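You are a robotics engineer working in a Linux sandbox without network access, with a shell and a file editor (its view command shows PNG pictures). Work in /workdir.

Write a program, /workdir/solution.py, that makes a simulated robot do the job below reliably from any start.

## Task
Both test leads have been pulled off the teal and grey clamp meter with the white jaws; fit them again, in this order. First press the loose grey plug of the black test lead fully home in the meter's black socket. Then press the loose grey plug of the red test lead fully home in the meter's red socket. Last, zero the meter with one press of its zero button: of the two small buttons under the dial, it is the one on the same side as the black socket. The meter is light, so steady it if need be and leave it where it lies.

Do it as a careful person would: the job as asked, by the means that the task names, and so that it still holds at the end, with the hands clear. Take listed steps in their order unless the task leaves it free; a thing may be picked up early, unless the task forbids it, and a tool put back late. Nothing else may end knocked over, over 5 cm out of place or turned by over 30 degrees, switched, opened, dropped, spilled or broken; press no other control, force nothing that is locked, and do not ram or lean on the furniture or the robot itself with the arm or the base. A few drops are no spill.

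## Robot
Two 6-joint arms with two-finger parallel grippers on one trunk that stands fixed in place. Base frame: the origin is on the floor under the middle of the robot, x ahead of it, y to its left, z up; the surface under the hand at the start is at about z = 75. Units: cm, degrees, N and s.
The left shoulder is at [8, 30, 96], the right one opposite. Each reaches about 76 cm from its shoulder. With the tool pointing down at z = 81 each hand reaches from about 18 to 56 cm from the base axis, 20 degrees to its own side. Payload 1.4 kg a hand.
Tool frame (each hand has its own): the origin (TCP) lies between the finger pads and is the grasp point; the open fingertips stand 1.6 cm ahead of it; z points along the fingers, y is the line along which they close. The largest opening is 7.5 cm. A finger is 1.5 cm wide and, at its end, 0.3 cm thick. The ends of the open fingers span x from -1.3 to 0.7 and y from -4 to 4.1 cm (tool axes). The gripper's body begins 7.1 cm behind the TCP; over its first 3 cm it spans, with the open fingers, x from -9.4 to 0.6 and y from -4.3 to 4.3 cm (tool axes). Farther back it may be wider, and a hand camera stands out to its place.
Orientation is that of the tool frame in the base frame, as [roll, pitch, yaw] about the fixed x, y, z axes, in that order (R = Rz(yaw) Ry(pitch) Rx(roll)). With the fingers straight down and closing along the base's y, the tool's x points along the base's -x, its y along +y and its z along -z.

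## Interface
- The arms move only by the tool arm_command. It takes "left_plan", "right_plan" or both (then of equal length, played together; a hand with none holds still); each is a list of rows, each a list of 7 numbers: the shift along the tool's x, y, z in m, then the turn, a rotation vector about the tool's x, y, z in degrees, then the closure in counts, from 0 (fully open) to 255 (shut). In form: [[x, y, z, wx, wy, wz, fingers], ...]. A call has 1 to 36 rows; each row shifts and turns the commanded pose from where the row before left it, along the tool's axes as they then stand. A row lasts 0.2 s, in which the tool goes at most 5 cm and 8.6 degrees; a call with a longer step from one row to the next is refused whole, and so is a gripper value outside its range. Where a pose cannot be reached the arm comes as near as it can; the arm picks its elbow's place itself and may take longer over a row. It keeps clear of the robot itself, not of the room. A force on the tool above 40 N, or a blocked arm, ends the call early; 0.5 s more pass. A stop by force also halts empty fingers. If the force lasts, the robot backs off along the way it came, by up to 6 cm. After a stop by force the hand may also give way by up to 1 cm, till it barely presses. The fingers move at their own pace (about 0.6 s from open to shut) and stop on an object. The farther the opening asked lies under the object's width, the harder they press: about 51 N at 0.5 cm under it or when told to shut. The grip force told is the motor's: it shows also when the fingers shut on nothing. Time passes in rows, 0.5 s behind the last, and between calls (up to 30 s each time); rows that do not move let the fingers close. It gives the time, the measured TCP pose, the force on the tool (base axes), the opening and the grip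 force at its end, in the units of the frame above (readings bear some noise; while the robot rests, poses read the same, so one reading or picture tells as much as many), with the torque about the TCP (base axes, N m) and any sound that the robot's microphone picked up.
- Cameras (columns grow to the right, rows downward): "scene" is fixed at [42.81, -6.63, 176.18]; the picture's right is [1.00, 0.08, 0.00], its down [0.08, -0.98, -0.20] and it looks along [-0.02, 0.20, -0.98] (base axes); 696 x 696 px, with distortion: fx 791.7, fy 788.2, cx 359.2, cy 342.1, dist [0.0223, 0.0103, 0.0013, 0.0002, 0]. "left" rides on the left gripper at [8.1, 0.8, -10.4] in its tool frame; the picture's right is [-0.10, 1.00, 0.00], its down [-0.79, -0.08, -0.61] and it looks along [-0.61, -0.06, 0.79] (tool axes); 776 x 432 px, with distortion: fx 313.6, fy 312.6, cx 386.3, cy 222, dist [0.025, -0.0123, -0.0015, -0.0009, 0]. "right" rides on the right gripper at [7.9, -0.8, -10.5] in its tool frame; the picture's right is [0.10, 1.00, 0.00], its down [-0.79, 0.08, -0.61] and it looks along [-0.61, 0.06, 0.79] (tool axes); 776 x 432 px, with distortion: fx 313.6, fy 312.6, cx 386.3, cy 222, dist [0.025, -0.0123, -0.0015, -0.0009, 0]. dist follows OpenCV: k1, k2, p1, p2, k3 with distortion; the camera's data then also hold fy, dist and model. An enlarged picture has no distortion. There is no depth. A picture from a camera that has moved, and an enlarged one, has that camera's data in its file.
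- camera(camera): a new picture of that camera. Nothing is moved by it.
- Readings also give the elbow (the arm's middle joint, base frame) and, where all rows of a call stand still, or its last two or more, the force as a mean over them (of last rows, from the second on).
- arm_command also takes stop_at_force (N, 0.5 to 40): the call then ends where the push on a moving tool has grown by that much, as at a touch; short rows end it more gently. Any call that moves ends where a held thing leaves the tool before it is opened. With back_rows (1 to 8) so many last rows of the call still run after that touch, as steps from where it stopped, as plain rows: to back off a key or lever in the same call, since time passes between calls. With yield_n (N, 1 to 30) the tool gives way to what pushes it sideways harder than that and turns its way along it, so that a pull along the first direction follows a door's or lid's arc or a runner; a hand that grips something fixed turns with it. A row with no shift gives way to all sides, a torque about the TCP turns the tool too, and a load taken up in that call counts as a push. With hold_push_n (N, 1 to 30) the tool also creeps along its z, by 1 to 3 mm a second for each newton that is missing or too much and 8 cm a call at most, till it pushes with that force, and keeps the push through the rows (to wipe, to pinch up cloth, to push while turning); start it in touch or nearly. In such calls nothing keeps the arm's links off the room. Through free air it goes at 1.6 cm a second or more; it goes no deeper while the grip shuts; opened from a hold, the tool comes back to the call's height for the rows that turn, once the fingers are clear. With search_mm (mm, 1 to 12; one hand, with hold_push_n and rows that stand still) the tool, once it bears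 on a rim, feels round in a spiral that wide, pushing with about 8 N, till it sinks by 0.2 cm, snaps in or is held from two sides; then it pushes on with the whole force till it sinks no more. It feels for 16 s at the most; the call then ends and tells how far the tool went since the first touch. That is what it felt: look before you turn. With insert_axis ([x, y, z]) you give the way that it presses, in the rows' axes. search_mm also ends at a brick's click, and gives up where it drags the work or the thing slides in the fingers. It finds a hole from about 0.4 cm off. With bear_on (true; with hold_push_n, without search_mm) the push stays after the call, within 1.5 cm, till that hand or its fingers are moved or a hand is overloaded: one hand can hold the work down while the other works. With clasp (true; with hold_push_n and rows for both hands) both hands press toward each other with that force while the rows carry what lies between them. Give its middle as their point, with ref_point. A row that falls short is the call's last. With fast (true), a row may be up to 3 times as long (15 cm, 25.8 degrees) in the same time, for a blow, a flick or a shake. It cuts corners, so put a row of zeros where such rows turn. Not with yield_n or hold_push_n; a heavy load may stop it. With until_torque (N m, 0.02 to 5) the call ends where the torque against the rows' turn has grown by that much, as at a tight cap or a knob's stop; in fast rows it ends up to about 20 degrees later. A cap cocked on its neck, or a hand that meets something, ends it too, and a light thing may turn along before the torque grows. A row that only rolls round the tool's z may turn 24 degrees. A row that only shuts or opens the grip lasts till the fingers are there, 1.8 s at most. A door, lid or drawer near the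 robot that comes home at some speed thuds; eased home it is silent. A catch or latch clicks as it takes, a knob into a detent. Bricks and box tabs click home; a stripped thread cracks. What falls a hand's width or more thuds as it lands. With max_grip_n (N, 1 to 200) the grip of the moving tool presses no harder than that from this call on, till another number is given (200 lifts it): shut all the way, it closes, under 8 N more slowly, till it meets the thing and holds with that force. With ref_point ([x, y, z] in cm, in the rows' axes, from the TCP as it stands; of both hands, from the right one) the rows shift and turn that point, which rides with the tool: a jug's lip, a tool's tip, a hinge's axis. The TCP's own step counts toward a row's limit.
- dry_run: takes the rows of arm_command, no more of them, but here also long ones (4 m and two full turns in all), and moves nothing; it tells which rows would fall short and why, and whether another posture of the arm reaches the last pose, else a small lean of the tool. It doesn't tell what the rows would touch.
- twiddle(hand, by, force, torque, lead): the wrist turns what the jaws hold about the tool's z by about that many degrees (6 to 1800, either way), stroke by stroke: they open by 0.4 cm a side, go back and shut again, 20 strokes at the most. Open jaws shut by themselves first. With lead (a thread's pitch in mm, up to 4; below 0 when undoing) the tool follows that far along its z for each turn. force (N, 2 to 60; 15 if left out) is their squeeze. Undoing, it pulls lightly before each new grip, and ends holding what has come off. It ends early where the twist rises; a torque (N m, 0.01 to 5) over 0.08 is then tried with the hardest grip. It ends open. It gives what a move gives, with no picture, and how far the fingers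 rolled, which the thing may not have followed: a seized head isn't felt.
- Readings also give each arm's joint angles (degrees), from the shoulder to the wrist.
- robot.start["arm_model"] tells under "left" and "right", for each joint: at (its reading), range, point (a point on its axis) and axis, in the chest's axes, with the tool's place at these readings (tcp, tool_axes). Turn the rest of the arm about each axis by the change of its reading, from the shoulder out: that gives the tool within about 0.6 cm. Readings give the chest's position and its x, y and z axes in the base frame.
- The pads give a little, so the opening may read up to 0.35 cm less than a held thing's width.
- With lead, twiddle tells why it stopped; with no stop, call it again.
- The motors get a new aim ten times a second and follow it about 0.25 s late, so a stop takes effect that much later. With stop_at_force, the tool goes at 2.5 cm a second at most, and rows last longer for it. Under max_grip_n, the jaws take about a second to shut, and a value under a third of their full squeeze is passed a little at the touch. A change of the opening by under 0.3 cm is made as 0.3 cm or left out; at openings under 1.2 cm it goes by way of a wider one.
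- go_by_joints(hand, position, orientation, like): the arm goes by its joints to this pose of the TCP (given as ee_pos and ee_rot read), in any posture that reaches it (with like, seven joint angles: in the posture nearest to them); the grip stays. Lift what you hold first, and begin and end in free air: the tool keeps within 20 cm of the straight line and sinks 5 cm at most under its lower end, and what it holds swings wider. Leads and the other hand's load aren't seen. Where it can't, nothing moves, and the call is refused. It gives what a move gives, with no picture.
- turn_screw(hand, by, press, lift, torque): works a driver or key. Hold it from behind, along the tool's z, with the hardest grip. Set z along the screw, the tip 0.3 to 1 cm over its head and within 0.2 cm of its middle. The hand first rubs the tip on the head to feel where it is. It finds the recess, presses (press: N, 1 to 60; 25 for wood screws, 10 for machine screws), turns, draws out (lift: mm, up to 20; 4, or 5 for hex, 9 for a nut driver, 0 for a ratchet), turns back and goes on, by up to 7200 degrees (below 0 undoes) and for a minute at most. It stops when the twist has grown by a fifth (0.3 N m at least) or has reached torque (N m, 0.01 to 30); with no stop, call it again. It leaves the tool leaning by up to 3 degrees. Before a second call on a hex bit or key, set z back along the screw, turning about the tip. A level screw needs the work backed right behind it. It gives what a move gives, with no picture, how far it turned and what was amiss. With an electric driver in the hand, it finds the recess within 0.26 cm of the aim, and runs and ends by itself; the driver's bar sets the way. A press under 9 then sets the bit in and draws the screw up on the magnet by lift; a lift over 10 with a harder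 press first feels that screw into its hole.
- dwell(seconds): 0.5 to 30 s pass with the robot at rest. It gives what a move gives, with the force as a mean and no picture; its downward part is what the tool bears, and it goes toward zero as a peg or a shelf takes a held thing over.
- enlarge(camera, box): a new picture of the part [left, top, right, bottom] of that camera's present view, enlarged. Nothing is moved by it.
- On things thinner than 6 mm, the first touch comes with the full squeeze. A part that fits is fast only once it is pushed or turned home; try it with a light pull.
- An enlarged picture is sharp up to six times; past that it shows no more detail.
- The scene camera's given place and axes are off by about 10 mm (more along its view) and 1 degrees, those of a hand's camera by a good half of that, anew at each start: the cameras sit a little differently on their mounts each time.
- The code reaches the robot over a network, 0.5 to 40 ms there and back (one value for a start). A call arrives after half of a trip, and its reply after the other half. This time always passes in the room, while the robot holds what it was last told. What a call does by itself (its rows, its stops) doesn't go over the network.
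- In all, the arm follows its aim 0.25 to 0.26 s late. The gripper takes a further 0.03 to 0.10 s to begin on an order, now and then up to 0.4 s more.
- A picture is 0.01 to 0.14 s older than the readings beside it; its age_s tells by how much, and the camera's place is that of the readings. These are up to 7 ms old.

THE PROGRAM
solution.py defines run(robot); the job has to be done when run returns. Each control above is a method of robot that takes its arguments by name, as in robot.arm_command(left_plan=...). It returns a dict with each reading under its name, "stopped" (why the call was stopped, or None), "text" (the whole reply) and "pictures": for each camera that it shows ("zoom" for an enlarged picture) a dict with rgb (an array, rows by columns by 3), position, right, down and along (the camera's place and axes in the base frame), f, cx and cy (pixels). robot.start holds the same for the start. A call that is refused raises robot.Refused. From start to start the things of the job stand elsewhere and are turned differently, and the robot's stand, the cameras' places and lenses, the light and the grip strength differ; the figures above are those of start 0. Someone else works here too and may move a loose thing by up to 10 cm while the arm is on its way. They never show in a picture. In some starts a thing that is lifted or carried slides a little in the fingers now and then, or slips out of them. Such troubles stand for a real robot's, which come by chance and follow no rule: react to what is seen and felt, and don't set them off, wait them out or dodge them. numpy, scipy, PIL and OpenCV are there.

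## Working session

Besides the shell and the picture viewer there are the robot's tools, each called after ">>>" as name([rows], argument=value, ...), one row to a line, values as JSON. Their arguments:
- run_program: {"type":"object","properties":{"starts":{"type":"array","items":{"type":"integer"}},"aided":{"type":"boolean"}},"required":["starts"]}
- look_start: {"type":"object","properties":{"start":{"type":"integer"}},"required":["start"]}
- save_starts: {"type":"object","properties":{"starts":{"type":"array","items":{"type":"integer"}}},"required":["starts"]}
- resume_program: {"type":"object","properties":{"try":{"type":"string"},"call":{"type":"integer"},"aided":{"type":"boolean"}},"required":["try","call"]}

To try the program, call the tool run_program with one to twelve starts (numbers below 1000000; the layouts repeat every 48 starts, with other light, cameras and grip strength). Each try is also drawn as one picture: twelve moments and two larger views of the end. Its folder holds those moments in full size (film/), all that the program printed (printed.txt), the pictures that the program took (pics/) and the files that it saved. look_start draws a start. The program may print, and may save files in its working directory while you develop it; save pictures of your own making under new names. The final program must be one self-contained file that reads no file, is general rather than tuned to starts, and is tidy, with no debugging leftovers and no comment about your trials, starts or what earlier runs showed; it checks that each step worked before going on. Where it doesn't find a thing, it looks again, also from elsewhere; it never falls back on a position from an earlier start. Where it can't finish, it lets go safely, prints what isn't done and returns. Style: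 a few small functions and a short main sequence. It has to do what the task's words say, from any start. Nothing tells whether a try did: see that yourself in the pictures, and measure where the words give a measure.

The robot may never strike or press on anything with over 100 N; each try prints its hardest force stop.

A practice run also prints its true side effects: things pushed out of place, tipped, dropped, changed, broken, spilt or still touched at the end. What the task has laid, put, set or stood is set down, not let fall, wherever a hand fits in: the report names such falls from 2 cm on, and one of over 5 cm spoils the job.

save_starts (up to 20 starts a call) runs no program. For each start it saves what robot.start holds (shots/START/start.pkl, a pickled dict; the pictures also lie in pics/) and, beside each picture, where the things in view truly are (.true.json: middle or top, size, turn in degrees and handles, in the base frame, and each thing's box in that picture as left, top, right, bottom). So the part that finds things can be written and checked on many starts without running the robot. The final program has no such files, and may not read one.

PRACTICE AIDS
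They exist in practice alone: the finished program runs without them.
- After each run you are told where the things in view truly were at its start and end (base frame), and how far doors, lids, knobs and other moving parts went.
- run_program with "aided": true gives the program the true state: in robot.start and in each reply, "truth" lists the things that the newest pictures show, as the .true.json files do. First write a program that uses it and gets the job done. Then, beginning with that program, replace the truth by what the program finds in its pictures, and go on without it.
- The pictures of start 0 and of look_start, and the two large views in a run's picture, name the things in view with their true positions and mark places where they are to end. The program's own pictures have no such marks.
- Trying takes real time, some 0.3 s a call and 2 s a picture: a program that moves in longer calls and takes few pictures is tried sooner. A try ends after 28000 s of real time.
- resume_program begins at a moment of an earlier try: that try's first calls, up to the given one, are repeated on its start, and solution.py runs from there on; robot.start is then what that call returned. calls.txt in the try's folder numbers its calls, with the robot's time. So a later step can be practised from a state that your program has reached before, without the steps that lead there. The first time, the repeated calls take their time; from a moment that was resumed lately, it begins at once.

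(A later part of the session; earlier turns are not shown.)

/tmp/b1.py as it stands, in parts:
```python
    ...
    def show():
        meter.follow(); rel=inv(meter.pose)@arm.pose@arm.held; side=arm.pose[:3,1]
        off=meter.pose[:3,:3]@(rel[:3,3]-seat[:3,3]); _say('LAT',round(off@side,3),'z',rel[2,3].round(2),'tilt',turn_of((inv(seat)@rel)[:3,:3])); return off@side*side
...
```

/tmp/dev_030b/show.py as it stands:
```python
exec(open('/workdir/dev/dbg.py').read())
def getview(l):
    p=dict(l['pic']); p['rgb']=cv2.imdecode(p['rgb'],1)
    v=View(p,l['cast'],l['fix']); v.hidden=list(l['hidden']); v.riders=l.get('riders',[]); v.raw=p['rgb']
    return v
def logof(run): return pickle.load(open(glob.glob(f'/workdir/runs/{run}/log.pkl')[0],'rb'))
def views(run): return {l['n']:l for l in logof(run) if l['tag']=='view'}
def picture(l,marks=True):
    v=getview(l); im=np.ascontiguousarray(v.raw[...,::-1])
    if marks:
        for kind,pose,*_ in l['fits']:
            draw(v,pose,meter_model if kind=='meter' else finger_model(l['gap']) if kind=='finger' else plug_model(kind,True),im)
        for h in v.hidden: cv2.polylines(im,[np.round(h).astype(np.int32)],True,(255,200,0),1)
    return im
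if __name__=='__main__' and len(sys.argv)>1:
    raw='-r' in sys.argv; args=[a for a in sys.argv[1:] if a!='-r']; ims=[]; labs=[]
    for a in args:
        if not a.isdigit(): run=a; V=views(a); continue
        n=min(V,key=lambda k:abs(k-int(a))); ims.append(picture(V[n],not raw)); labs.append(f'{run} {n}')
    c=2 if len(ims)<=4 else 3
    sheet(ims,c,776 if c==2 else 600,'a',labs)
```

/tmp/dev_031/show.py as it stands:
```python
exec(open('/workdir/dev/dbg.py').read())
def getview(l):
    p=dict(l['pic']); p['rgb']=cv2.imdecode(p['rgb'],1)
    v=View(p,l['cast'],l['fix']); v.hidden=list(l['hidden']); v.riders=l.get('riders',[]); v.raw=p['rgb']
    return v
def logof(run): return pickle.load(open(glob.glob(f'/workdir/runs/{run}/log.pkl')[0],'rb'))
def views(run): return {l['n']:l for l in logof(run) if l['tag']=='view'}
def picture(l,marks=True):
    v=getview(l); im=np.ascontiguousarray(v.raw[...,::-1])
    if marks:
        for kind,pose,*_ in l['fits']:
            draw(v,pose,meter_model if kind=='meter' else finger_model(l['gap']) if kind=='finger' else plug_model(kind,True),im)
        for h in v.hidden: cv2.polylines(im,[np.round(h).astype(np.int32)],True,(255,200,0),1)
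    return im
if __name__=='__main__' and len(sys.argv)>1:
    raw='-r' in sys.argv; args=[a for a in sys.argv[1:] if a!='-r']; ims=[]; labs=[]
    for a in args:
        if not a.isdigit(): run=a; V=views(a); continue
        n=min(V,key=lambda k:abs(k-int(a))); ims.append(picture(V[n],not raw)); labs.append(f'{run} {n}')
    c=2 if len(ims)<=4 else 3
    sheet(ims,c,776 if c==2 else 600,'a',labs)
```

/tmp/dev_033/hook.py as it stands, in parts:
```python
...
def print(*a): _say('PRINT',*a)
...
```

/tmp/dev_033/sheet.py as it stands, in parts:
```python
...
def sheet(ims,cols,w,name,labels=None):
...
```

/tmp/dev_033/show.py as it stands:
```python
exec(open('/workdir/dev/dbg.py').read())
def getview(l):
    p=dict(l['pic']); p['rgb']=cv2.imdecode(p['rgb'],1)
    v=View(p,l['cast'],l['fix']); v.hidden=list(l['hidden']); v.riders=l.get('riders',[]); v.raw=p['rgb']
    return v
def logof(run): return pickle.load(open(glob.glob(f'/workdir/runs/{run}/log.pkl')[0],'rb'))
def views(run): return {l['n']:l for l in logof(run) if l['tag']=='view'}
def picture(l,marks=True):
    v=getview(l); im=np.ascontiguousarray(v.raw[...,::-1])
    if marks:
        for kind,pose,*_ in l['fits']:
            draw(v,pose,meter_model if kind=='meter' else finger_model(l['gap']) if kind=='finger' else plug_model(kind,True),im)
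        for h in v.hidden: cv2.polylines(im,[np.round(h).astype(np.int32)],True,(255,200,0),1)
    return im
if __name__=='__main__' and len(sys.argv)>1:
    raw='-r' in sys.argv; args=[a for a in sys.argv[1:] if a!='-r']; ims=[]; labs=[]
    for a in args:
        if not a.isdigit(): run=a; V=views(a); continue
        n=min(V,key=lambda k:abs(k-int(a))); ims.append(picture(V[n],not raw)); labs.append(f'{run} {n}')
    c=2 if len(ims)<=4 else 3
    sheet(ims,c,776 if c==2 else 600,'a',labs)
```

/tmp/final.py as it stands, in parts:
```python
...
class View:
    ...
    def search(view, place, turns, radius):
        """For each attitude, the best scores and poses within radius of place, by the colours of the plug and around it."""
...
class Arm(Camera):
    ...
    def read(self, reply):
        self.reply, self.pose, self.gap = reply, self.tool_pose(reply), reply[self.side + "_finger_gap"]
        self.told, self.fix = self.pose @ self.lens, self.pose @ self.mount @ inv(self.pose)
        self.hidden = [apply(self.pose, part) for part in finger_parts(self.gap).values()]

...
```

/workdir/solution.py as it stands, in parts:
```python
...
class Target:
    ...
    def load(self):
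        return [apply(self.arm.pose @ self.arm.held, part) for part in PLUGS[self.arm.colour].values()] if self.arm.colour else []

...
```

```bash
cd /workdir; for f in runs/0[23]*/log.txt; do python3 - "$f" <<'E'
import sys,re
L=open(sys.argv[1]).read().split('\n')
i=[k for k,l in enumerate(L) if 'BEGIN zero_meter' in l]
if i:
    seg=L[i[0]:]
    c=[k for k,l in enumerate(seg) if 'HEARD' in l and 'click' in l]
    n=sum(seg[k].count('click') for k in c)
    if c:
        m=seg[c[0]+1]
        print(sys.argv[1].split('/')[1],n,re.search(r'h-?\d+ t-?\d+ r-?\d+',m).group(0), re.search(r'lag \[[^]]*\]',m).group(0))
E
done | awk '{printf "%s; ", $0; if(NR%2==0) print ""}'
```

```text
022_start11 1 h63 t39 r-3 lag [-0.33 -0.06 -1.08]; 022_start17 1 h95 t14 r1 lag [-0.38 -0.47 -1.39]; 
022_start18 1 h-101 t16 r-0 lag [-0.18 -0.03 -0.91]; 022_start20 1 h24 t40 r-5 lag [-0.3  -0.1  -1.29]; 
022_start22 1 h-23 t19 r0 lag [-0.06  0.26 -0.58]; 022_start24 1 h9 t12 r0 lag [ 0.22  0.13 -0.36]; 
022_start25 2 h91 t16 r-1 lag [ 0.1   0.15 -0.58]; 028_start21 1 h-5 t17 r1 lag [-0.15  0.05 -1.03]; 
028_start23 2 h12 t8 r-2 lag [ 0.21 -0.17 -0.38]; 028_start26 2 h-3 t7 r1 lag [ 0.16  0.07 -0.5 ]; 
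028_start27 1 h52 t6 r1 lag [-0.41  0.08 -0.62]; 028_start30 1 h71 t9 r-9 lag [-0.13  0.09 -0.99]; 
028_start31 1 h-54 t9 r0 lag [-0.35 -0.01 -0.35]; 028_start33 1 h-9 t14 r2 lag [-0.12 -0.07 -0.61]; 
028_start34 1 h-59 t59 r5 lag [-0.64  0.35 -1.02]; 028_start35 1 h98 t12 r-16 lag [-0.38 -0.17 -0.75]; 
030_start36 1 h-136 t11 r12 lag [-0.19  0.08 -0.85]; 030_start37 1 h92 t7 r-11 lag [-0.33 -0.2  -0.89]; 
030_start38 1 h92 t10 r2 lag [-0.24 -0.26 -0.66]; 030_start39 1 h19 t16 r0 lag [-0.22  0.19 -0.98]; 
030_start40 1 h94 t17 r-20 lag [-0.4  -0.12 -1.25]; 030_start41 1 h-68 t9 r15 lag [ 0.1   0.13 -0.29]; 
030_start43 1 h106 t8 r-9 lag [-0.34 -0.04 -0.75]; 030_start44 1 h-115 t12 r21 lag [-0.61  0.38 -2.37]; 
030_start46 1 h12 t24 r-1 lag [-0.44  0.24 -0.95]; 030_start47 1 h88 t25 r-22 lag [-0.24  0.04 -0.81]; 
031_start60 1 h-16 t14 r-0 lag [-0.24  0.15 -0.85]; 031_start71 1 h-112 t12 r-1 lag [-0.08  0.15 -0.52]; 
031_start74 1 h-2 t7 r2 lag [-0.14  0.09 -0.7 ]; 031_start75 1 h-113 t14 r-1 lag [-0.33  0.13 -0.6 ]; 
031_start76 1 h-103 t13 r4 lag [-0.12  0.1  -0.69]; 031_start77 1 h56 t48 r-8 lag [-0.54 -0.2  -1.51]; 
031_start80 1 h90 t10 r-1 lag [-0.29 -0.12 -0.6 ]; 031_start84 1 h-136 t11 r13 lag [-0.19  0.18 -0.64]; 
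031_start87 1 h19 t16 r-0 lag [-0.39  0.19 -0.89]; 031_start90 1 h-107 t9 r26 lag [-0.03  0.03 -1.04]; 
032_start93 1 h-43 t13 r9 lag [-0.33 -0.01 -0.06]; 033_start101 1 h-53 t47 r10 lag [-0.64  0.31 -1.59]; 
033_start124 1 h-96 t13 r3 lag [-0.03  0.01 -0.76]; 033_start130 1 h-60 t61 r5 lag [-0.36  0.23 -1.42]; 
033_start132 1 h-137 t11 r12 lag [-0.19  0.18 -0.69]; 033_start138 1 h-29 t16 r11 lag [ 0.03 -0.04 -0.55]; 
033_start143 2 h86 t26 r-21 lag [-0.38  0.05 -1.1 ]; 033_start99 1 h78 t26 r-11 lag [-0.33 -0.1  -1.07]; 
037_start192 2 h-115 t23 r29 lag [-0.18  0.11 -1.05]; 037_start194 2 h60 t8 r-9 lag [ 0.07 -0.17 -0.64]; 
037_start197 1 h-52 t48 r9 lag [-0.7  -0.09 -1.14]; 037_start201 1 h62 t51 r3 lag [-0.38 -0.05 -0.94]; 
037_start211 1 h57 t9 r-11 lag [-0.14  0.13 -0.66]; 037_start217 1 h85 t18 r-1 lag [-0.09 -0.22 -0.82]; 
037_start228 1 h-23 t7 r7 lag [-0.55 -0.38 -0.94]; 037_start236 1 h-9 t24 r9 lag [-0.24 -0.07 -1.08]; 
```

```bash
cd /workdir; cat dev/p2_shapes.py; cat dev/p1_geom.py | sed -n 1,100p
```

```text
# ---------------------------------------------------------------- shapes, as sets of convex parts

def rings(profile, axis=Z, origin=(0, 0, 0)):
    """A turned part from (place along the axis, radius) pairs."""
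    a = np.linspace(0, 2 * np.pi, 32, endpoint=False)[:, None]
    circle = np.cos(a) * Y + np.sin(a) * np.cross(axis, Y)
    return np.vstack([origin + s * axis + r * circle for s, r in profile])


def block(xs, ys, zs):
    return np.array(list(product(xs, ys, zs)), float)


def plug_parts(height, tail_height, neck, length):
    """Origin under the barrel, z up the barrel, x along the tail."""
    up = tail_height * Z
    return {"barrel": rings([(0, 0.35), (0.2, 0.55), (height - 0.229, 0.55), (height - 0.023, 0.416)]),
            "cap": rings([(height - 0.023, 0.416), (height, 0.416)]),
            "neck": rings([(0, 0.513), (neck, 0.513), (neck + 0.218, 0.394)], X, up),
            "tail": rings([(neck + 0.218, 0.394), (length, 0.295)], X, up),
            "lead": rings([(length, 0.18), (length + 0.7, 0.18)], X, up)}


def finger_parts(gap):
    """Both fingers in the tool frame: the slim end of each, and its thick root."""
    def section(side, z, front, thickness):
        pad, rear = gap / 2 + 0.015 * (1.45 - z), -0.57 - 0.79 * (1.45 - z)
        return [(front, side * pad, z), (front, side * (pad + thickness), z), (rear, side * pad, z), (rear, side * (pad + 0.3), z)]

    parts = {}
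    for side in (-1, 1):
        kink = section(side, -1.264, 0.705, 0.726)
        parts["end", side] = np.array(section(side, 1.45, 0.69, 0.288) + kink)
        parts["root", side] = np.array(kink + section(side, -3.15, 0.79, 1.392))
    return parts


TABLE = 75.0
PLUG_SIZES = {"black": (2.903, 2.38, 1.613, 3.24), "red": (1.591, 1.061, 2.066, 4.105)}
RIVAL = {"black": "red", "red": "black"}
BODY = ("barrel", "neck", "tail")
PLUGS = {colour: plug_parts(*sizes) for colour, sizes in PLUG_SIZES.items()}

# The meter's origin is on its face between the sockets, with x toward the jaws and z out of the face.
SOCKETS = {"black": 0.99 * Y, "red": -1.21 * Y}
SEATED = 0.2
JAWS = block((14.5, 22), (-2.6, 2.6), (-1.2,))
ZERO = np.array([3.5, 1.1, 0.146])
METER = {**{colour: rings([(0, 0.54), (0.08, 0.54)], Z, place) for colour, place in SOCKETS.items()},
         "zero": block((3.15, 3.85), (0.305, 1.895), (0, 0.146)),
         "hold": block((3.15, 3.85), (-1.895, -0.305), (0, 0.146)),
         "dial": rings([(0, 1.627), (0.55, 1.627)], Z, 6.5 * X),
         "bezel": block((9.96, 13.05), (-2.4, 2.4), (0, 0.05)),
         "screen": block((10.3, 12.705), (-2.056, 2.056), (0.05,)),
         "panel": np.vstack([block((x,), (-y, y), (-0.155, 0)) for x, y in ((-1.26, 2.16), (4.09, 2.487), (13.5, 2.62))])}
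"""Fits both test leads to the clamp meter, black before red, and then presses its zero button."""
from functools import partial
from itertools import product
from typing import Callable, NamedTuple

import cv2
import numpy as np
from scipy.optimize import least_squares, nnls
from scipy.spatial.transform import Rotation

X, Y, Z = np.eye(3)
inv, norm = np.linalg.inv, np.linalg.norm


class Trouble(Exception):
    """A step did not work this time."""


def need(value, trouble):
    if value is None or isinstance(value, (bool, np.bool_)) and not value:
        raise Trouble(trouble)
    return value


# ---------------------------------------------------------------- geometry (cm, degrees; poses may come in stacks)

def unit(v):
    return v / norm(v, axis=-1, keepdims=True)


def turn(vector):
    return Rotation.from_rotvec(np.reshape(vector, (-1, 3)), degrees=True).as_matrix().reshape(*np.shape(vector), 3)


def spin(degrees, axis):
    return turn(np.multiply.outer(degrees, axis))


def turn_of(R):
    return Rotation.from_matrix(R).as_rotvec(degrees=True)


def frame(origin=(0, 0, 0), R=np.eye(3)):
    T = np.zeros((*np.broadcast_shapes(np.shape(origin)[:-1], R.shape[:-2]), 4, 4))
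    T[..., :3, :3], T[..., :3, 3], T[..., 3, 3] = R, origin, 1
    return T


def apply(T, points):
    origin = T[..., :3, 3] if np.ndim(points) == 1 else T[..., None, :3, 3]
    return np.asarray(points, float) @ T[..., :3, :3].swapaxes(-1, -2) + origin


def shifted(T, by):
    return frame(T[..., :3, 3] + by, T[..., :3, :3])


def level(T):
    """The same place and heading, with z straight up."""
    return frame(T[..., :3, 3], spin(bearing(T[..., :3, 0]), Z))


def angle(a, b):
    return np.degrees(np.arccos(np.clip((unit(a) * unit(b)).sum(-1), -1, 1)))


def degrees_between(A, B):
    return np.degrees(np.arccos(np.clip(((A * B)[..., :3, :3].sum((-1, -2)) - 1) / 2, -1, 1)))


def bearing(v):
    return np.degrees(np.arctan2(v[..., 1], v[..., 0]))


def ramp(value, zero, one):
    return np.clip((value - zero) / (one - zero), 0, 1)


def grid(*axes):
    """Every combination of the values, one array for each axis."""
    return np.array(list(product(*axes)), float).T


def balls(points, radius=0.0):
    return np.concatenate([points, np.broadcast_to(radius, points.shape[:-1])[..., None]], -1)


def clearance(things, solids):
    """The gap between balls and solids, which are boxes with rounded edges: pose, lowest corner, highest corner, radius."""
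    gaps = np.full(things.shape[:-2], np.inf)
    for pose, low, high, radius in solids:
        local = apply(inv(pose), things[..., :3])
        beyond = np.maximum(low - local, local - high)
        gaps = np.minimum(gaps, (norm(np.maximum(beyond, 0), axis=-1) + np.minimum(beyond.max(-1), 0) - things[..., 3]).min(-1) - radius)
    return gaps


def apart(a, b):
    a, b = a[..., :, None, :], b[..., None, :, :]
    return (norm(a[..., :3] - b[..., :3], axis=-1) - a[..., 3] - b[..., 3]).min((-1, -2))
```

```bash
cd /workdir; for r in 033_start143 037_start194 028_start23 028_start26 022_start25; do echo == $r; grep -B4 -A3 'HEARD.*click' runs/$r/log.txt | cut -c1-200 | tail -14; done; tail -8 runs/037_start192/calls.txt | cut -c1-400; grep -n -A1 '^ *30[23]' runs/037_start192/calls.txt | cut -c1-500
```

```text
== 033_start143
166 230.4   move r 1 [61.08 -5.35 80.46] h86 t26 r-21 lag [-0.19  0.17 -0.8 ] F [-3.5 -1.5  0.4] gap 0.0 lee12
167 231.1   move r 1 [61.14 -5.3  80.51] h86 t26 r-21 lag [-0.27  0.1  -0.95] F [1.8 0.9 0.9] gap 0.0 lee12
168 231.8   move r 1 [61.13 -5.3  80.48] h86 t26 r-21 lag [-0.29  0.09 -1.02] F [-0.9 -1.8  0.9] gap 0.0 lee12
169 232.6   move r 1 [61.12 -5.3  80.46] h86 t26 r-21 lag [-0.3   0.08 -1.1 ] F [-7.5 -3.2  1.8] gap 0.0 lee12
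170 233.3 HEARD click, click
170 233.3   move r 1 [61.17 -5.28 80.36] h86 t26 r-21 lag [-0.38  0.05 -1.1 ] F [-2.7 -1.6  2.2] gap 0.0 lee12
171 234.1   move r 1 [62.43 -4.82 86.61] h85 t28 r-26 lag [0.09 0.12 0.99] F [ 8.8  3.7 -1.4] gap 0.0 lee12
171 234.1 DONE zero_meter
== 037_start194
164 282.6   move l 7 [50.21  1.87 80.42] h60 t8 r-10 lag [-0.24  0.   -1.06] F [-2.5  0.1  1.1] gap 0.0 lee16
165 282.6  fit left meter [46.84  2.27 78.04] z[0.05 0.01 1.  ] h-34 0.86 233 moved [ 0.1  -0.01 -0.04] 0
165 282.6 TAP
165 282.6  nudge [ 0.18 -0.11 -0.31]
166 283.8 HEARD click, click
166 283.8   move l 2 [50.08  1.93 79.68] h60 t8 r-9 lag [ 0.07 -0.17 -0.64] F [-5.8  2.9  0.1] gap 0.0 lee16
167 284.8   move l 1 [51.3   1.31 85.76] h60 t8 r-16 lag [ 0.17 -0.2   0.16] F [-5.9  3.1 -1.4] gap 0.0 lee16
167 284.8 DONE zero_meter
== 028_start23
281 482.2   move l 2 [35.1  24.24 79.87] h13 t7 r-2 lag [ 0.13 -0.12 -0.29] F [-1.4  0.1  2.4] gap 0.0 lee19
281 482.2  nudge [ 0.06  0.01 -0.06]
282 483.1   move l 2 [35.1  24.28 79.87] h13 t8 r-2 lag [ 0.19 -0.15 -0.35] F [-1.9 -0.3  1.5] gap 0.0 lee19
282 483.1  nudge [ 0.06 -0.03 -0.06]
283 484.1 HEARD click, click
283 484.1   move l 2 [35.14 24.28 79.83] h12 t8 r-2 lag [ 0.21 -0.17 -0.38] F [-0.4  0.1  2.7] gap 0.0 lee19
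283 484.1  nudge [ 0.02 -0.03 -0.06]
284 484.8   move l 1 [36.75 24.   83.07] h12 t14 r-4 lag [0.14 0.02 0.25] F [ 3.   0.7 -0.7] gap 0.0 lee24
== 028_start26
115 168.5   move l 2 [48.14 18.9  79.82] h-3 t7 r2 lag [ 0.1   0.07 -0.42] F [-0.4 -0.2  1.2] gap 0.0 lee26
115 168.5  nudge [ 0.15 -0.07 -0.07]
116 169.4   move l 2 [48.18 18.88 79.84] h-3 t7 r2 lag [ 0.21  0.03 -0.51] F [-6.1  1.5  0.6] gap 0.0 lee26
116 169.4  nudge [ 0.12 -0.05 -0.07]
117 170.4 HEARD click, click
117 170.4   move l 2 [48.34 18.79 79.76] h-3 t7 r1 lag [ 0.16  0.07 -0.5 ] F [ 1.5 -0.8  2.4] gap 0.0 lee26
117 170.4  nudge [-0.06  0.05 -0.06]
118 171.1   move l 1 [49.85 18.28 84.42] h-3 t13 r0 lag [0.1  0.09 0.56] F [-1.5  0.7 -2.8] gap 0.0 lee26
== 022_start25
218 448.0   move r 2 [47.81 -1.92 80.29] h91 t17 r-1 lag [-0.15  0.01 -0.37] F [-0.2  0.4  1.6] gap 0.0 lee22
218 448.0  nudge [ 0.09  0.11 -0.19]
219 449.0   move r 2 [47.73 -1.91 80.19] h91 t17 r-1 lag [ 0.02  0.1  -0.47] F [-3.  -2.7 -0.2] gap 0.0 lee22
219 449.0  nudge [ 0.18  0.11 -0.19]
220 449.9 HEARD click, click
220 449.9   move r 2 [47.82 -1.86 80.11] h91 t16 r-1 lag [ 0.1   0.15 -0.58] F [ 0.  -1.3  3. ] gap 0.0 lee22
220 449.9  nudge [ 0.09  0.06 -0.2 ]
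221 451.3   move r 4 [48.12 -1.83 81.5 ] h91 t17 r-2 lag [0.34 0.39 1.17] F [ 6.   2.7 -2.6] gap 0.0 lee21
301 446.9 s arm_command
302 447.6 s arm_command
303 448.5 s arm_command
304 450.2 s arm_command
305 451.2 s arm_command
306 452.7 s arm_command
307 457.7 s arm_command
308 458.0 s enlarge
302:302 447.6 s arm_command
303:303 448.5 s arm_command
304-304 450.2 s arm_command
```

```bash
cd /workdir; ls runs | tr '\n' ' '; ls dev; grep STOPPED runs/037_*/log.txt | cut -c1-220; for d in runs/029*; do echo $d; wc -l $d/*.txt; done
```

```text
004_start0 005_start0 006_start4 007_start23 008_start4 009_start4 009_start8 009_start9 010_start13 010_start14 010_start29 010_start3 010_start30 010_start4 011_start13 011_start17 011_start2 011_start22 011_start27 011_start28 011_start41 011_start44 012_start1 012_start13 012_start4 013_start0 013_start4 014_start0 015_start12 015_start13 015_start2 015_start7 016_start0 017_start0 017_start12 017_start13 017_start2 017_start3 017_start6 017_start7 017_start8 018_start0 018_start1 018_start10 018_start11 018_start14 018_start15 018_start16 018_start17 018_start18 018_start4 018_start5 018_start9 019_start9 020_start9 021_start9 022_start11 022_start15 022_start17 022_start18 022_start19 022_start20 022_start22 022_start24 022_start25 022_start5 023_start17 024_start0 024_start2 024_start21 024_start25 024_start3 024_start30 024_start34 024_start9 025_start0 026_start0 026_start2 026_start3 026_start9 027_start0 027_start2 027_start3 027_start9 028_start21 028_start23 028_start26 028_start27 028_start28 028_start29 028_start30 028_start31 028_start32 028_start33 028_start34 028_start35 029_start2 029_start26 029_start3 029_start9 030_start36 030_start37 030_start38 030_start39 030_start40 030_start41 030_start42 030_start43 030_start44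 030_start45 030_start46 030_start47 031_start58 031_start60 031_start71 031_start74 031_start75 031_start76 031_start77 031_start80 031_start84 031_start87 031_start90 031_start93 032_start93 033_start101 033_start106 033_start113 033_start124 033_start130 033_start132 033_start137 033_start138 033_start140 033_start141 033_start143 033_start99 034_start137 035_start137 036_start22 036_start4 036_start9 037_start192 037_start194 037_start197 037_start201 037_start207 037_start211 037_start212 037_start217 037_start228 037_start233 037_start236 037_start237 base.py
build.sh
dbg.py
e1.py
e10.py
e11.py
e12.py
e2.py
e3.py
e4.py
e5.py
e6.py
e7.py
e8.py
e8h.py
e9.py
e_coll.py
ecommon.py
ed.py
hook.py
lim.sh
mkexp.py
mviews.pkl
old_p2_shapes.py
old_p3_vision.py
p1_geom.py
p2_shapes.py
p3_vision.py
p4_arm.py
p5_plan.py
p6_job.py
s.sh
scene0.pkl
scene1.pkl
sheet.py
show.py
t1.py
t10.py
t11.py
t12.py
t13.py
t14.py
t15.py
t16.py
t17.py
t18.py
t19.py
t2.py
t20.py
t21.py
t22.py
t23.py
t24.py
t25.py
t26.py
t27.py
t3.py
t30.py
t31.py
t32.py
t33.py
t34.py
t35.py
t36.py
t4.py
t40.py
t41.py
t42.py
t43.py
t44.py
t45.py
t46.py
t47.py
t48.py
t49.py
t5.py
t50.py
t51.py
t52.py
t53.py
t54.py
t55.py
t56.py
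t57.py
t58.py
t59.py
t6.py
t60.py
t61.py
t62.py
t63.py
t64.py
t65.py
t66.py
t7.py
t8.py
t9.py
tab.py
v1
xp.py
runs/037_start194/log.txt: 98 176.6 STOPPED stopped in row 7 (left hand): the force on the tool passed its limit at 40 N (the readings are from after the stop); the commanded pose is now the measured one
runs/037_start197/log.txt:104 182.0 STOPPED stopped in row 5 (right hand): the held thing left the tool; the commanded pose is now the measured one
runs/037_start212/log.txt:223 329.4 STOPPED stopped in row 22 (right hand): the arm was blocked; the commanded pose is now the measured one
runs/037_start228/log.txt: 99 150.2 STOPPED stopped in row 6 (right hand): the arm was blocked; the commanded pose is now the measured one
runs/037_start233/log.txt:278 495.8 STOPPED stopped in row 1 (right hand): the held thing left the tool; the commanded pose is now the measured one
runs/029_start2
 183 runs/029_start2/calls.txt
   0 runs/029_start2/printed.txt
 183 total
runs/029_start26
  455 runs/029_start26/calls.txt
    0 runs/029_start26/printed.txt
  455 total
runs/029_start3
  50 runs/029_start3/calls.txt
   0 runs/029_start3/printed.txt
  50 total
runs/029_start9
 395 runs/029_start9/calls.txt
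   0 runs/029_start9/printed.txt
 395 total
```

```bash
cd /workdir; for d in runs/029_start26 runs/029_start3 runs/026_start0 runs/027_start0; do echo $d; ls $d; done; tail -60 runs/029_start26/solution.py; ls -lt dev | head -30; cat dev/mkexp.py
```

```text
runs/029_start26
calls.txt
film
film.png
out.pkl
pics
printed.txt
solution.py
runs/029_start3
calls.txt
film
film.png
out.pkl
pics
printed.txt
solution.py
runs/026_start0
calls.txt
film
film.png
out.pkl
pics
printed.txt
solution.py
runs/027_start0
calls.txt
film
film.png
log.pkl
log.txt
out.pkl
pics
printed.txt
solution.py
    trials = pose_at(arm.side, joints + np.diag(arm.senses))
    effects = np.hstack([apply(trials, TIP) - apply(arm.aim, TIP), 0.035 * turn_of(trials[:, :3, :3] @ arm.aim[:3, :3].T)])
    return pose_at(arm.side, joints + arm.senses * nnls(effects.T, np.append(shift, np.zeros(3)))[0])
def _step(arm,spot,d):
    miss=spot-_tip(arm); return miss+(d-miss@arm.way)*arm.way
def _near(arm,spot,h):
    for _ in range(12):
        ahead=(spot-_tip(arm))@arm.way
        if ahead<h or _clicks(arm): return
        arm.nudge(_step(arm,spot,min(0.2,ahead-h+0.06)))
SH=np.eye(6)[1]
def _js(arm): return joints_of(arm.side,arm.aim)
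def _wind(arm,F): return -F*levers(arm.side,arm.pose,TIP)[:,2]/np.radians(100)/STIFFNESS
def _fast(arm,q,more=()):
    T=pose_at(arm.side,q); arm.play(steps(arm.aim,T,14.5,25)+list(more),fast=True)
def sE(arm,spot):
    for _ in range(30):
        if _clicks(arm): break
        arm.nudge(_step(arm,spot,0.06))
def sN(arm,spot):
    for _ in range(30):
        if _clicks(arm): break
        arm.play([pose_at(arm.side,_js(arm)+0.1*SH)])
def sX(arm,spot): _fast(arm,_js(arm)+_wind(arm,11))
def sY(arm,spot): _fast(arm,_js(arm)+_wind(arm,18))
def sZ(arm,spot): _fast(arm,joints_of(arm.side,_goal(arm,_step(arm,spot,0.7)))+_wind(arm,11))
def sU(arm,spot): _fast(arm,_js(arm)+_wind(arm,14)*[1,1,1,0.4,0.4,0.4])
def run(robot):
    bench=Bench(robot); bench.survey(); out=[]
    bench.seated={'black':SEATS['black'][25],'red':SEATS['red'][35]}; bench.seated_parts=lambda:[]
    rng=np.random.default_rng(int(bench.meter[0,3]*100)); tried=[]
    bench.doubt=lambda what,poses:sum(3*ramp(degrees_between(poses,T),60,0) for T in tried)
    for k in range(2):
        line=''
        try:
            arm=bench.use(min(SHOULDER,key=lambda side:choose_press(bench,side)[0])); arm.opening=0
            cost,press=choose_press(bench,arm.side); tried.append(press); need(cost<HOPELESS,'reach')
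            arm.travel(hover(arm.side,bench.meters[arm.side]@press)); meter=bench.sight_meter(arm)
            line=f"{arm.side[0]} h{heading_of(press):.0f} t{np.degrees(np.arcsin(-press[2,0])):.0f}:"
            close_in(meter,lambda:press,-Z,[(3.5,0.5)]); follow=meter.follow
            for j,s in enumerate([s for _ in range(4) for s in rng.permutation([sE,sN,sX,sY,sZ,sU])]):
              try:
                once=[j%2==0]
                meter.follow=lambda:once.pop() and follow() if once else None
                spot=close_in(meter,lambda:press,-Z,[(1.0,0.25)])
                arm.link.sounds=''
                if s is not sZ: _near(arm,spot,0.5)
                early=_clicks(arm)
                if not early: s(arm,spot)
                c=_clicks(arm); d=inv(meter.pose)[:3,:3]@(_tip(arm)-spot); F=arm.reply[arm.side+'_force'][2]
                arm.flinch()
                line+=f" {'n' if early else s.__name__[1]}{c}"+(f"+{_clicks(arm)-c}" if _clicks(arm)>c else '')
                out.append(dict(k=k,side=arm.side,press=press,s='near' if early else s.__name__,f='f4',c=c,total=_clicks(arm),d=d,F=F))
              except Trouble as t:
                line+=f' [{s.__name__} {str(t)[:20]}]'; arm.flinch()
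            arm.release()
        except Trouble as t:
            line+=f'trouble {t}'; arm.release()
        out.append(line)
    import pickle; pickle.dump(out,open('out.pkl','wb'))
total 277204
-rw-r--r-- 1 agent agent     23253 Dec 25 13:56 p6_job.py
-rw-r--r-- 1 agent agent      1401 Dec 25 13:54 t60.py
-rw-r--r-- 1 agent agent     23807 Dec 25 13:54 p5_plan.py
-rw-r--r-- 1 agent agent       612 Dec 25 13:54 t66.py
-rw-r--r-- 1 agent agent      1623 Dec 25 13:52 t65.py
-rw-r--r-- 1 agent agent      1919 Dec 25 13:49 mkexp.py
-rw-r--r-- 1 agent agent      1826 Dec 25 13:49 t64.py
-rw-r--r-- 1 agent agent      1721 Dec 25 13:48 t63.py
-rw-r--r-- 1 agent agent      1731 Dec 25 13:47 t62.py
-rw-r--r-- 1 agent agent      1731 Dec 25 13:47 t61.py
-rw-r--r-- 1 agent agent      1285 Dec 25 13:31 t59.py
-rw-r--r-- 1 agent agent      5204 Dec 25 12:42 hook.py
-rw-r--r-- 1 agent agent      2335 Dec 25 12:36 t20.py
-rw-r--r-- 1 agent agent      2985 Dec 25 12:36 p1_geom.py
-rw-r--r-- 1 agent agent     13576 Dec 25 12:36 p4_arm.py
-rw-r--r-- 1 agent agent      2737 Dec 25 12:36 p2_shapes.py
-rw-r--r-- 1 agent agent     23160 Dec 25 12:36 p3_vision.py
-rw-r--r-- 1 agent agent       900 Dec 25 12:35 t58.py
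-rw-r--r-- 1 agent agent       911 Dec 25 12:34 t57.py
-rw-r--r-- 1 agent agent      1252 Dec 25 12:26 t56.py
-rw-r--r-- 1 agent agent       961 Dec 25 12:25 t55.py
-rw-r--r-- 1 agent agent      2240 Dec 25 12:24 t54.py
-rw-r--r-- 1 agent agent       846 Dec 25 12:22 t53.py
-rw-r--r-- 1 agent agent      1956 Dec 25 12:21 t52.py
-rw-r--r-- 1 agent agent      1603 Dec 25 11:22 t51.py
-rw-r--r-- 1 agent agent      1102 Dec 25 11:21 t50.py
-rw-r--r-- 1 agent agent      1910 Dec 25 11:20 t49.py
-rw-r--r-- 1 agent agent      1121 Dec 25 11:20 t48.py
-rw-r--r-- 1 agent agent       404 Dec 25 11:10 t47.py
# python3 dev/mkexp.py RUN CALL HELDVIEW body.py : a program that resumes with a plug in the hand over the meter
import sys; ARGS=sys.argv[1:]; sys.argv=sys.argv[:1]
exec(open('dev/show.py').read().split("if __name__")[0])
run,call,hv,body=ARGS[0],int(ARGS[1]),int(ARGS[2]),ARGS[3]
L=logof(run); V=views(run); l=V[hv]; side=l['cam']; kind,plug,*_=l['fits'][0]
mount=inv(l['pose'])@l['fix']@l['pose']; held=inv(l['pose'])@plug
aim=[m for m in L if m['tag']=='move' and m['side']==side and m['n']<=call][-1]['aim']
meter=[v for v in L if v['tag']=='view' and v['cam']==side and v['n']<=call and v['fits'] and v['fits'][-1][0]=='meter'][-1]['fits'][-1][1]
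src=''.join(open(f).read() for f in sorted(glob.glob('dev/p[1-6]_*.py')))+open('dev/hook.py').read()
src+=f'''
def run(robot):
    pics={{c:robot.camera(camera=c)['pictures'][c] for c in ('scene','left','right')}}
    start=dict(robot.start,pictures=pics); robot=_Robot(robot); robot.start=start; _S['n']={call}; globals()['_LIMIT']=9999
    bench=Bench(robot); arm=bench.arms[{side!r}]; arm.mount=np.array({mount.tolist()}); arm.cast=np.array({l['cast'].tolist()}); arm.read(start)
    arm.aim=np.array({aim.tolist()}); arm.held=arm.taken=np.array({held.tolist()}); arm.colour={kind!r}; arm.opening=0; arm.way=-Z
    j,f=joints_of(arm.side,np.array([arm.aim,shifted(arm.aim,-Z)])); rates=f-j+[0.15,0.06,0.15,-0.06,0,0.5]; arm.senses=np.sign(rates-0.3*np.sign(rates[0])*np.eye(6)[4])
    meter=Target.__new__(Target); meter.arm,meter.thing,meter.pose,meter.riders,meter.keeps_twist=arm,THE_METER,np.array({meter.tolist()}),[],False
    seat=frame(SOCKETS[arm.colour]+SEATED*Z,level(inv(meter.pose)@arm.pose@arm.held)[:3,:3])
    try: body(bench,arm,meter,seat)
    except Exception: _say('CRASH',_tb.format_exc())
    _pickle.dump(_LOG,open('log.pkl','wb')); open('log.txt','w').write('\\n'.join(_TXT)+'\\n')
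'''+open(body).read()
open('solution.py','w').write(src)
```

```bash
cd /workdir; python3 - <<'E'
import pickle,glob,collections,numpy as np
for pat in ('025','026','027','029'):
    C=collections.defaultdict(collections.Counter)
    for f in sorted(glob.glob(f'runs/{pat}_*/out.pkl')):
        o=pickle.load(open(f,'rb'))
        for r in o:
            if isinstance(r,str): print(f.split('/')[1],r[:200])
            elif isinstance(r,dict) and 'c' in r: C[r['s']][(r['c'],r.get('total',0)-r['c'])]+=1
    for k,v in C.items(): print(pat,k,dict(v))
E
grep -n 'def s[A-Z]' -A4 runs/027_start0/solution.py | head -70
```

```text
026_start0 r h60 t40: E1 H4 G3 K1 I4 L2+1f1 F3+2f1 G1+2f1 H4 F0 L0 K0 E0 I0 F3 L1+4f1 H2 K1 I4 E1 G4+1f1
026_start0 l h-70 t40: F4+1f1 H1 L1 K1 E1 I3+2f1 G2+1f1 E1+1f3 H1 L1 G2 F2+3f3 K2 I3 I2+1f1 G2 H4 L2+1f2 E1 F0 K1
026_start0 l h0 t35: E1 H1 F4 G2 K1 L1 I4 L1 H2 F3 G3 K1 E1 I3+1f1 L1 H1 E1+1f3 K2+1f1 I3+1f1 G2 F0
026_start2 r h80 t30: G2 E2 K2 L1+1f3 F2+1f3 H4 I1 H2 E2 I3+2f1 L1+1f2 G2+1f1 K3 F4+4f1 I3+4f1 G2 E1 K4+2f1 H1 L2+1f2 F3
026_start2 l h-60 t35: K2 E1 G1 I2 H4 L1+2f3 F1 F2 H4 I1+2f1 K2+1f3 L1 G2 E1 G1 H4+1f2 I2+2f1 L1 F1 K3 E1+1f1
026_start2 r h130 t30: n2 G2 H2 L2+1f3 [sF the hand does not come to its ] I1 E2 F1 L1+1f1 H4+3f3 G2 I2 K2 E1+4f1 I2+2f1 [sF the hand does not come to its ] G2 n2+2f1 n2 E1 H3
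026_start3 r h70 t30: L1+1f3 K2 E1 I2+1f1 H4+3f3 F4+2f2 G2+1f3 F4+1f1 K2 E2 I2+3f1 H4+2f3 G3+4f1 L2+4f1 K3 E1+2f3 L2+4f1 F3+4f3 I3+4f1 G2 H4+2f1
026_start3 l h-70 t40:trouble the hand does not come to its place
026_start3 l h0 t35: E1 K3 G2+1f2 I2+1f1 F2+3f3 H1 L0 K1 H2 L2 G2 E1 I1+3f1 F2+1f1 F2 K2 I2+1f1 E2 H2 G1 L2+3f1
026_start9 r h50 t50: K2 n1 I1 F1 L1+1f2 G1+1f3 n1 I2 E1 [sF the hand does not come to its ] [sL the hand does not come to its ] G1+1f1 H2 K2 n1 K2 G1+1f1 n1+1f1 n2 [sL the hand does not come to its ] H0
026_start9 l h-50 t50: n1 K4 I0 L1+2f2 E1 H0 n1 [sL the meter is not where it was] I0 K4 [sE the hand does not come to its ] [sH the hand does not come to its ] F0 [sG the hand does not come to its ] L1 n1 G1 I1
026_start9 r h10 t40: H1 E1 G2 n1 F4+1f3 L2 K1 I3 F4 K1+1f3 L1 H0 E0 G0 H2 [sE the right arm has stopped in r] n1 L2 K2 n1 n1+1f2
026 sE {(1, 0): 16, (0, 0): 2, (1, 1): 3, (2, 0): 5, (1, 4): 1, (1, 2): 1}
026 sH {(4, 0): 6, (2, 0): 8, (1, 0): 7, (4, 1): 1, (4, 3): 2, (3, 0): 1, (4, 2): 2, (0, 0): 4}
026 sG {(3, 0): 2, (1, 2): 1, (4, 1): 1, (2, 1): 4, (2, 0): 13, (1, 0): 4, (3, 4): 1, (1, 1): 3, (0, 0): 1}
026 sK {(1, 0): 8, (0, 0): 1, (2, 0): 11, (2, 1): 2, (3, 0): 4, (4, 2): 1, (4, 0): 2, (1, 1): 1}
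026 sI {(4, 0): 3, (0, 0): 3, (3, 2): 2, (3, 0): 2, (2, 1): 4, (3, 1): 2, (1, 0): 4, (3, 4): 2, (2, 0): 3, (1, 2): 1, (2, 2): 2, (2, 3): 1, (1, 3): 1}
026 sL {(2, 1): 4, (0, 0): 2, (1, 4): 1, (1, 0): 9, (1, 1): 5, (1, 2): 2, (2, 4): 2, (2, 0): 3, (2, 3): 1}
026 sF {(3, 2): 1, (0, 0): 4, (3, 0): 3, (4, 1): 3, (2, 3): 2, (4, 0): 2, (2, 1): 2, (4, 4): 1, (1, 0): 4, (2, 0): 2, (4, 2): 1, (3, 4): 1}
026 near {(2, 0): 3, (2, 2): 1, (1, 0): 9, (1, 1): 2}
027_start0 r h60 t40: E1 W2 Q1+2f2 V1 [sL the robot refused: row 1 steps] P1 W4 P1 V2 Q1 E1 [sL the robot refused: row 1 steps] P1 L2+2f6 W4 V1 E1 Q1+1f2 V2 [sL the robot refused: row 1 steps] E1 P1 Q1+2f6 W4
027_start0 l h-70 t40: V4 E1 W0 [sL the robot refused: row 1 steps] Q1+4f2 P1 E1 P1 Q1+3f6 W1 [sL the robot refused: row 1 steps] V1 W0 [sL the robot refused: row 1 steps] Q2+2f2 P1 V1 E1 [sL the robot refused: 
027_start2 r h80 t30: E1 Q2 P1 W4 V4 L2 E1 W4 V4 L1+4f2 Q2 P2 Q3 W4 E1 V3 L1 P2 W4 V2 P1+1f2 Q1 L2+3f2 E1
027_start2 l h-60 t35: P2 W0 V4 L1 Q2 E1 V1 Q2+1f6 L1+1f6 P2 W0 E1 E1 Q1 V4 L2 P1 W0 L2+1f6 Q2+2f6 W0 V2 P1 E2
027_start3 r h70 t30: L2 W0 E1 V3 P2 Q2 V4 L2 W4 Q4 P1 E1 P0 W2 Q3 E1 L1+1f2 V4+1f6 W1 E1 V4 P1 L1 Q4
027_start3 l h-70 t40: [sQ the hand does not come to its ] E1 [sV a pose is out of reach] [sW a pose is out of reach] [sL a pose is out of reach] [sP a pose is out of reach] [sW a pose is out of reach] [sV a pos
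027_start9 r h50 t50: V2 n1 P1 [sL the robot refused: row 1 steps] Q1 E0 L1 P1 Q1+1f2 E2 W1 V1 Q2 P1 W1 V1 E1 [sL the robot refused: row 1 steps] V1 E1 [sL the robot refused: row 1 steps] Q1 W1 P1
027_start9 l h-50 t50: W1 [sL the robot refused: row 1 steps] E1 P1 Q1 V1 Q1 [sL the robot refused: row 1 steps] W1 n1 P1 V1 V2 [sL the robot refused: row 1 steps] W1 P1 Q1 E1 E1 V1 P1 Q1 W1 [sL the robot refuse
027 sE {(1, 0): 25, (2, 0): 2, (0, 0): 1}
027 sW {(2, 0): 2, (4, 0): 8, (0, 0): 8, (1, 0): 9}
027 sQ {(1, 2): 2, (1, 0): 9, (1, 1): 2, (1, 4): 1, (1, 3): 1, (2, 2): 2, (4, 1): 1, (2, 0): 5, (3, 0): 2, (2, 1): 1, (4, 0): 2}
027 sV {(1, 0): 11, (2, 0): 6, (4, 0): 7, (3, 0): 3, (4, 1): 1}
027 sP {(1, 0): 21, (2, 0): 5, (1, 1): 1, (0, 0): 1}
027 sL {(2, 2): 1, (2, 0): 4, (1, 4): 1, (1, 0): 4, (2, 3): 1, (1, 1): 2, (2, 1): 1}
027 near {(1, 0): 2}
029_start2 l h94 t10: E1 X1 N1 [sY the robot refused: r]trouble the robot refused: row 1 steps farther than a row can; nothing moved
029_start2 l h-94 t10: U1 N1 X1 [sY the left arm has sto] Z0 E1 [sZ the left arm has sto] U1 N1 X1 Y0 E1 X0 U1 [sY the robot refused: r]trouble the robot refused: row 1 steps farther than a row can; nothing move
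029_start26 l h-96 t10: Z1 N1 E1 X1 [sY the left arm has sto] U2 X1 N1 U2 Y1 E1 [sZ the left arm has sto] U2 [sZ the left arm has sto] N1 X2 Y2 E1 X1 Z2 N1 U2 E1 [sY the left arm has sto]
029_start26 l h-144 t10: [sZ the left arm has sto] U2 [sX the left arm has sto] N1 E1 Y2 [sX the left arm has sto] E1 Y2 U2 N1 [sZ the left arm has sto] N1 X2 Y1 Z1 E1 [sU the left arm has sto] [sY the left arm h
029_start3 r h90 t31: [sU the robot refused: r]trouble the robot refused: row 1 steps farther than a row can; nothing moved
029_start3 r h79 t24: E1 [sU the robot refused: r]trouble the robot refused: row 1 steps farther than a row can; nothing moved
029_start9 l h-62 t52: [sZ the left arm has sto] [sY the left arm has sto] N1 [sU the left arm has sto] [sX the left arm has sto] E1 [sU the left arm has sto] N1 [sX the left arm has sto] E1 [sY the left arm has
029_start9 r h51 t45: [sX the right arm has st] E1 N1 [sZ the right arm has st] [sY the right arm has st] [sU the right arm has st] N1 [sU the right arm has st] [sY the right arm has st] E1 [sX the right arm has
029 sE {(1, 0): 19}
029 sX {(1, 0): 6, (0, 0): 1, (2, 0): 2}
029 sN {(1, 0): 18}
029 sU {(1, 0): 3, (2, 0): 7}
029 sZ {(0, 0): 1, (1, 0): 2, (2, 0): 2}
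029 sY {(0, 0): 1, (1, 0): 2, (2, 0): 3}
029 near {(1, 0): 1}
1512:def sA(arm,spot):
1513-    for _ in range(18):
1514-        if _clicks(arm): break
1515-        arm.nudge(_step(arm,spot,0.2))
1516-    return _
1517:def sB(arm,spot):
1518-    _near(arm,spot,0.5)
1519-    for _ in range(4):
1520-        if _clicks(arm): break
1521-        arm.nudge(_step(arm,spot,0.9),0.5)
--
1523:def sC(arm,spot):
1524-    _near(arm,spot,0.5)
1525-    if not _clicks(arm):
1526-        g=_goal(arm,_step(arm,spot,1.5)); arm.play(steps(arm.aim,g,0.8)+[g]+_up(arm,g))
1527-    return 0
1528:def sD(arm,spot):
1529-    _near(arm,spot,0.3)
1530-    for _ in range(3):
1531-        if _clicks(arm): break
1532-        aim=joints_of(arm.side,_goal(arm,_step(arm,spot,0.25)))
--
1540:def sE(arm,spot):
1541-    for _ in range(30):
1542-        if _clicks(arm): break
1543-        arm.nudge(_step(arm,spot,0.08))
1544-
--
1546:def sP(arm,spot):
1547-    for _ in range(30):
1548-        if _clicks(arm): break
1549-        _ramp(arm,_js(arm)+_wind(arm,0.22),1,0)
1550:def sQ(arm,spot): _ramp(arm,_js(arm)+_wind(arm,4.5),30)
1551:def sW(arm,spot): _ramp(arm,_js(arm)+np.eye(6)[3]*8,24)
1552:def sV(arm,spot): _ramp(arm,_js(arm)+np.eye(6)[2]*2.5,20)
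1553:def sL(arm,spot): _ramp(arm,_js(arm)+_wind(arm,5.5),1)
1554-def f2(arm,q): _ramp(arm,_js(arm)-4.2*SH,1,0)
1555-def f4(arm,q):
1556-    T=pose_at(arm.side,joints_of(arm.side,arm.pose)-7*SH); arm.read(arm.link.call('arm_command',**arm.plan([T]),fast=True)); arm.aim=T
1557-def f6(arm,q):
```

```bash
cd /workdir; ls runs/037_start194/film runs/037_start194/pics | head -40; ls runs/037_start194/pics | tail -5; cat dev/show.py
```

```text
runs/037_start194/film:
00_0s.png
01_15s.png
02_40s.png
03_61s.png
04_83s.png
05_105s.png
06_119s.png
07_152s.png
08_180s.png
09_221s.png
10_260s.png
11_293s.png

runs/037_start194/pics:
000_left.json
000_left.png
000_right.json
000_right.png
000_scene.json
000_scene.png
002_zoom.json
002_zoom.png
006_zoom.json
006_zoom.png
008_zoom.json
008_zoom.png
009_zoom.json
009_zoom.png
011_zoom.json
011_zoom.png
012_zoom.json
012_zoom.png
013_zoom.json
013_zoom.png
014_zoom.json
014_zoom.png
015_zoom.json
015_zoom.png
016_zoom.json
193_zoom.png
195_zoom.json
195_zoom.png
203_zoom.json
203_zoom.png
exec(open('/workdir/dev/dbg.py').read())
def getview(l):
    p=dict(l['pic']); p['rgb']=cv2.imdecode(p['rgb'],1)
    v=View(p,l['cast'],l['fix']); v.hidden=list(l['hidden']); v.riders=l.get('riders',[]); v.raw=p['rgb']
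    return v
def logof(run): return pickle.load(open(glob.glob(f'/workdir/runs/{run}/log.pkl')[0],'rb'))
def views(run): return {l['n']:l for l in logof(run) if l['tag']=='view'}
def picture(l,marks=True):
    v=getview(l); im=np.ascontiguousarray(v.raw[...,::-1])
    if marks:
        for kind,pose,*_ in l['fits']:
            draw(v,pose,meter_model if kind=='meter' else finger_model(l['gap']) if kind=='finger' else plug_model(kind,True),im)
        for h in v.hidden: cv2.polylines(im,[np.round(h).astype(np.int32)],True,(255,200,0),1)
    return im
if __name__=='__main__' and len(sys.argv)>1:
    raw='-r' in sys.argv; args=[a for a in sys.argv[1:] if a!='-r']; ims=[]; labs=[]
    for a in args:
        if not a.isdigit(): run=a; V=views(a); continue
        n=min(V,key=lambda k:abs(k-int(a))); ims.append(picture(V[n],not raw)); labs.append(f'{run} {n}')
    c=2 if len(ims)<=4 else 3
    sheet(ims,c,776 if c==2 else 600,'a',labs)
```

```bash
cd /workdir; python3 - <<'E'
import sys; sys.argv=sys.argv[:1]
exec(open('dev/show.py').read().split("if __name__")[0])
ims=[];labs=[]
for run in ('037_start194','037_start211','037_start192'):
    V=views(run); ns=sorted(n for n in V if V[n]['cam']=='scene' and V[n]['fits'] and V[n]['fits'][-1][0]=='meter')
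    for n in ns[-2:]:
        ims.append(picture(V[n],False)); labs.append(f'{run} {n}')
sheet(ims,2,600,'a',labs)
E
```

```text
(no output)
```

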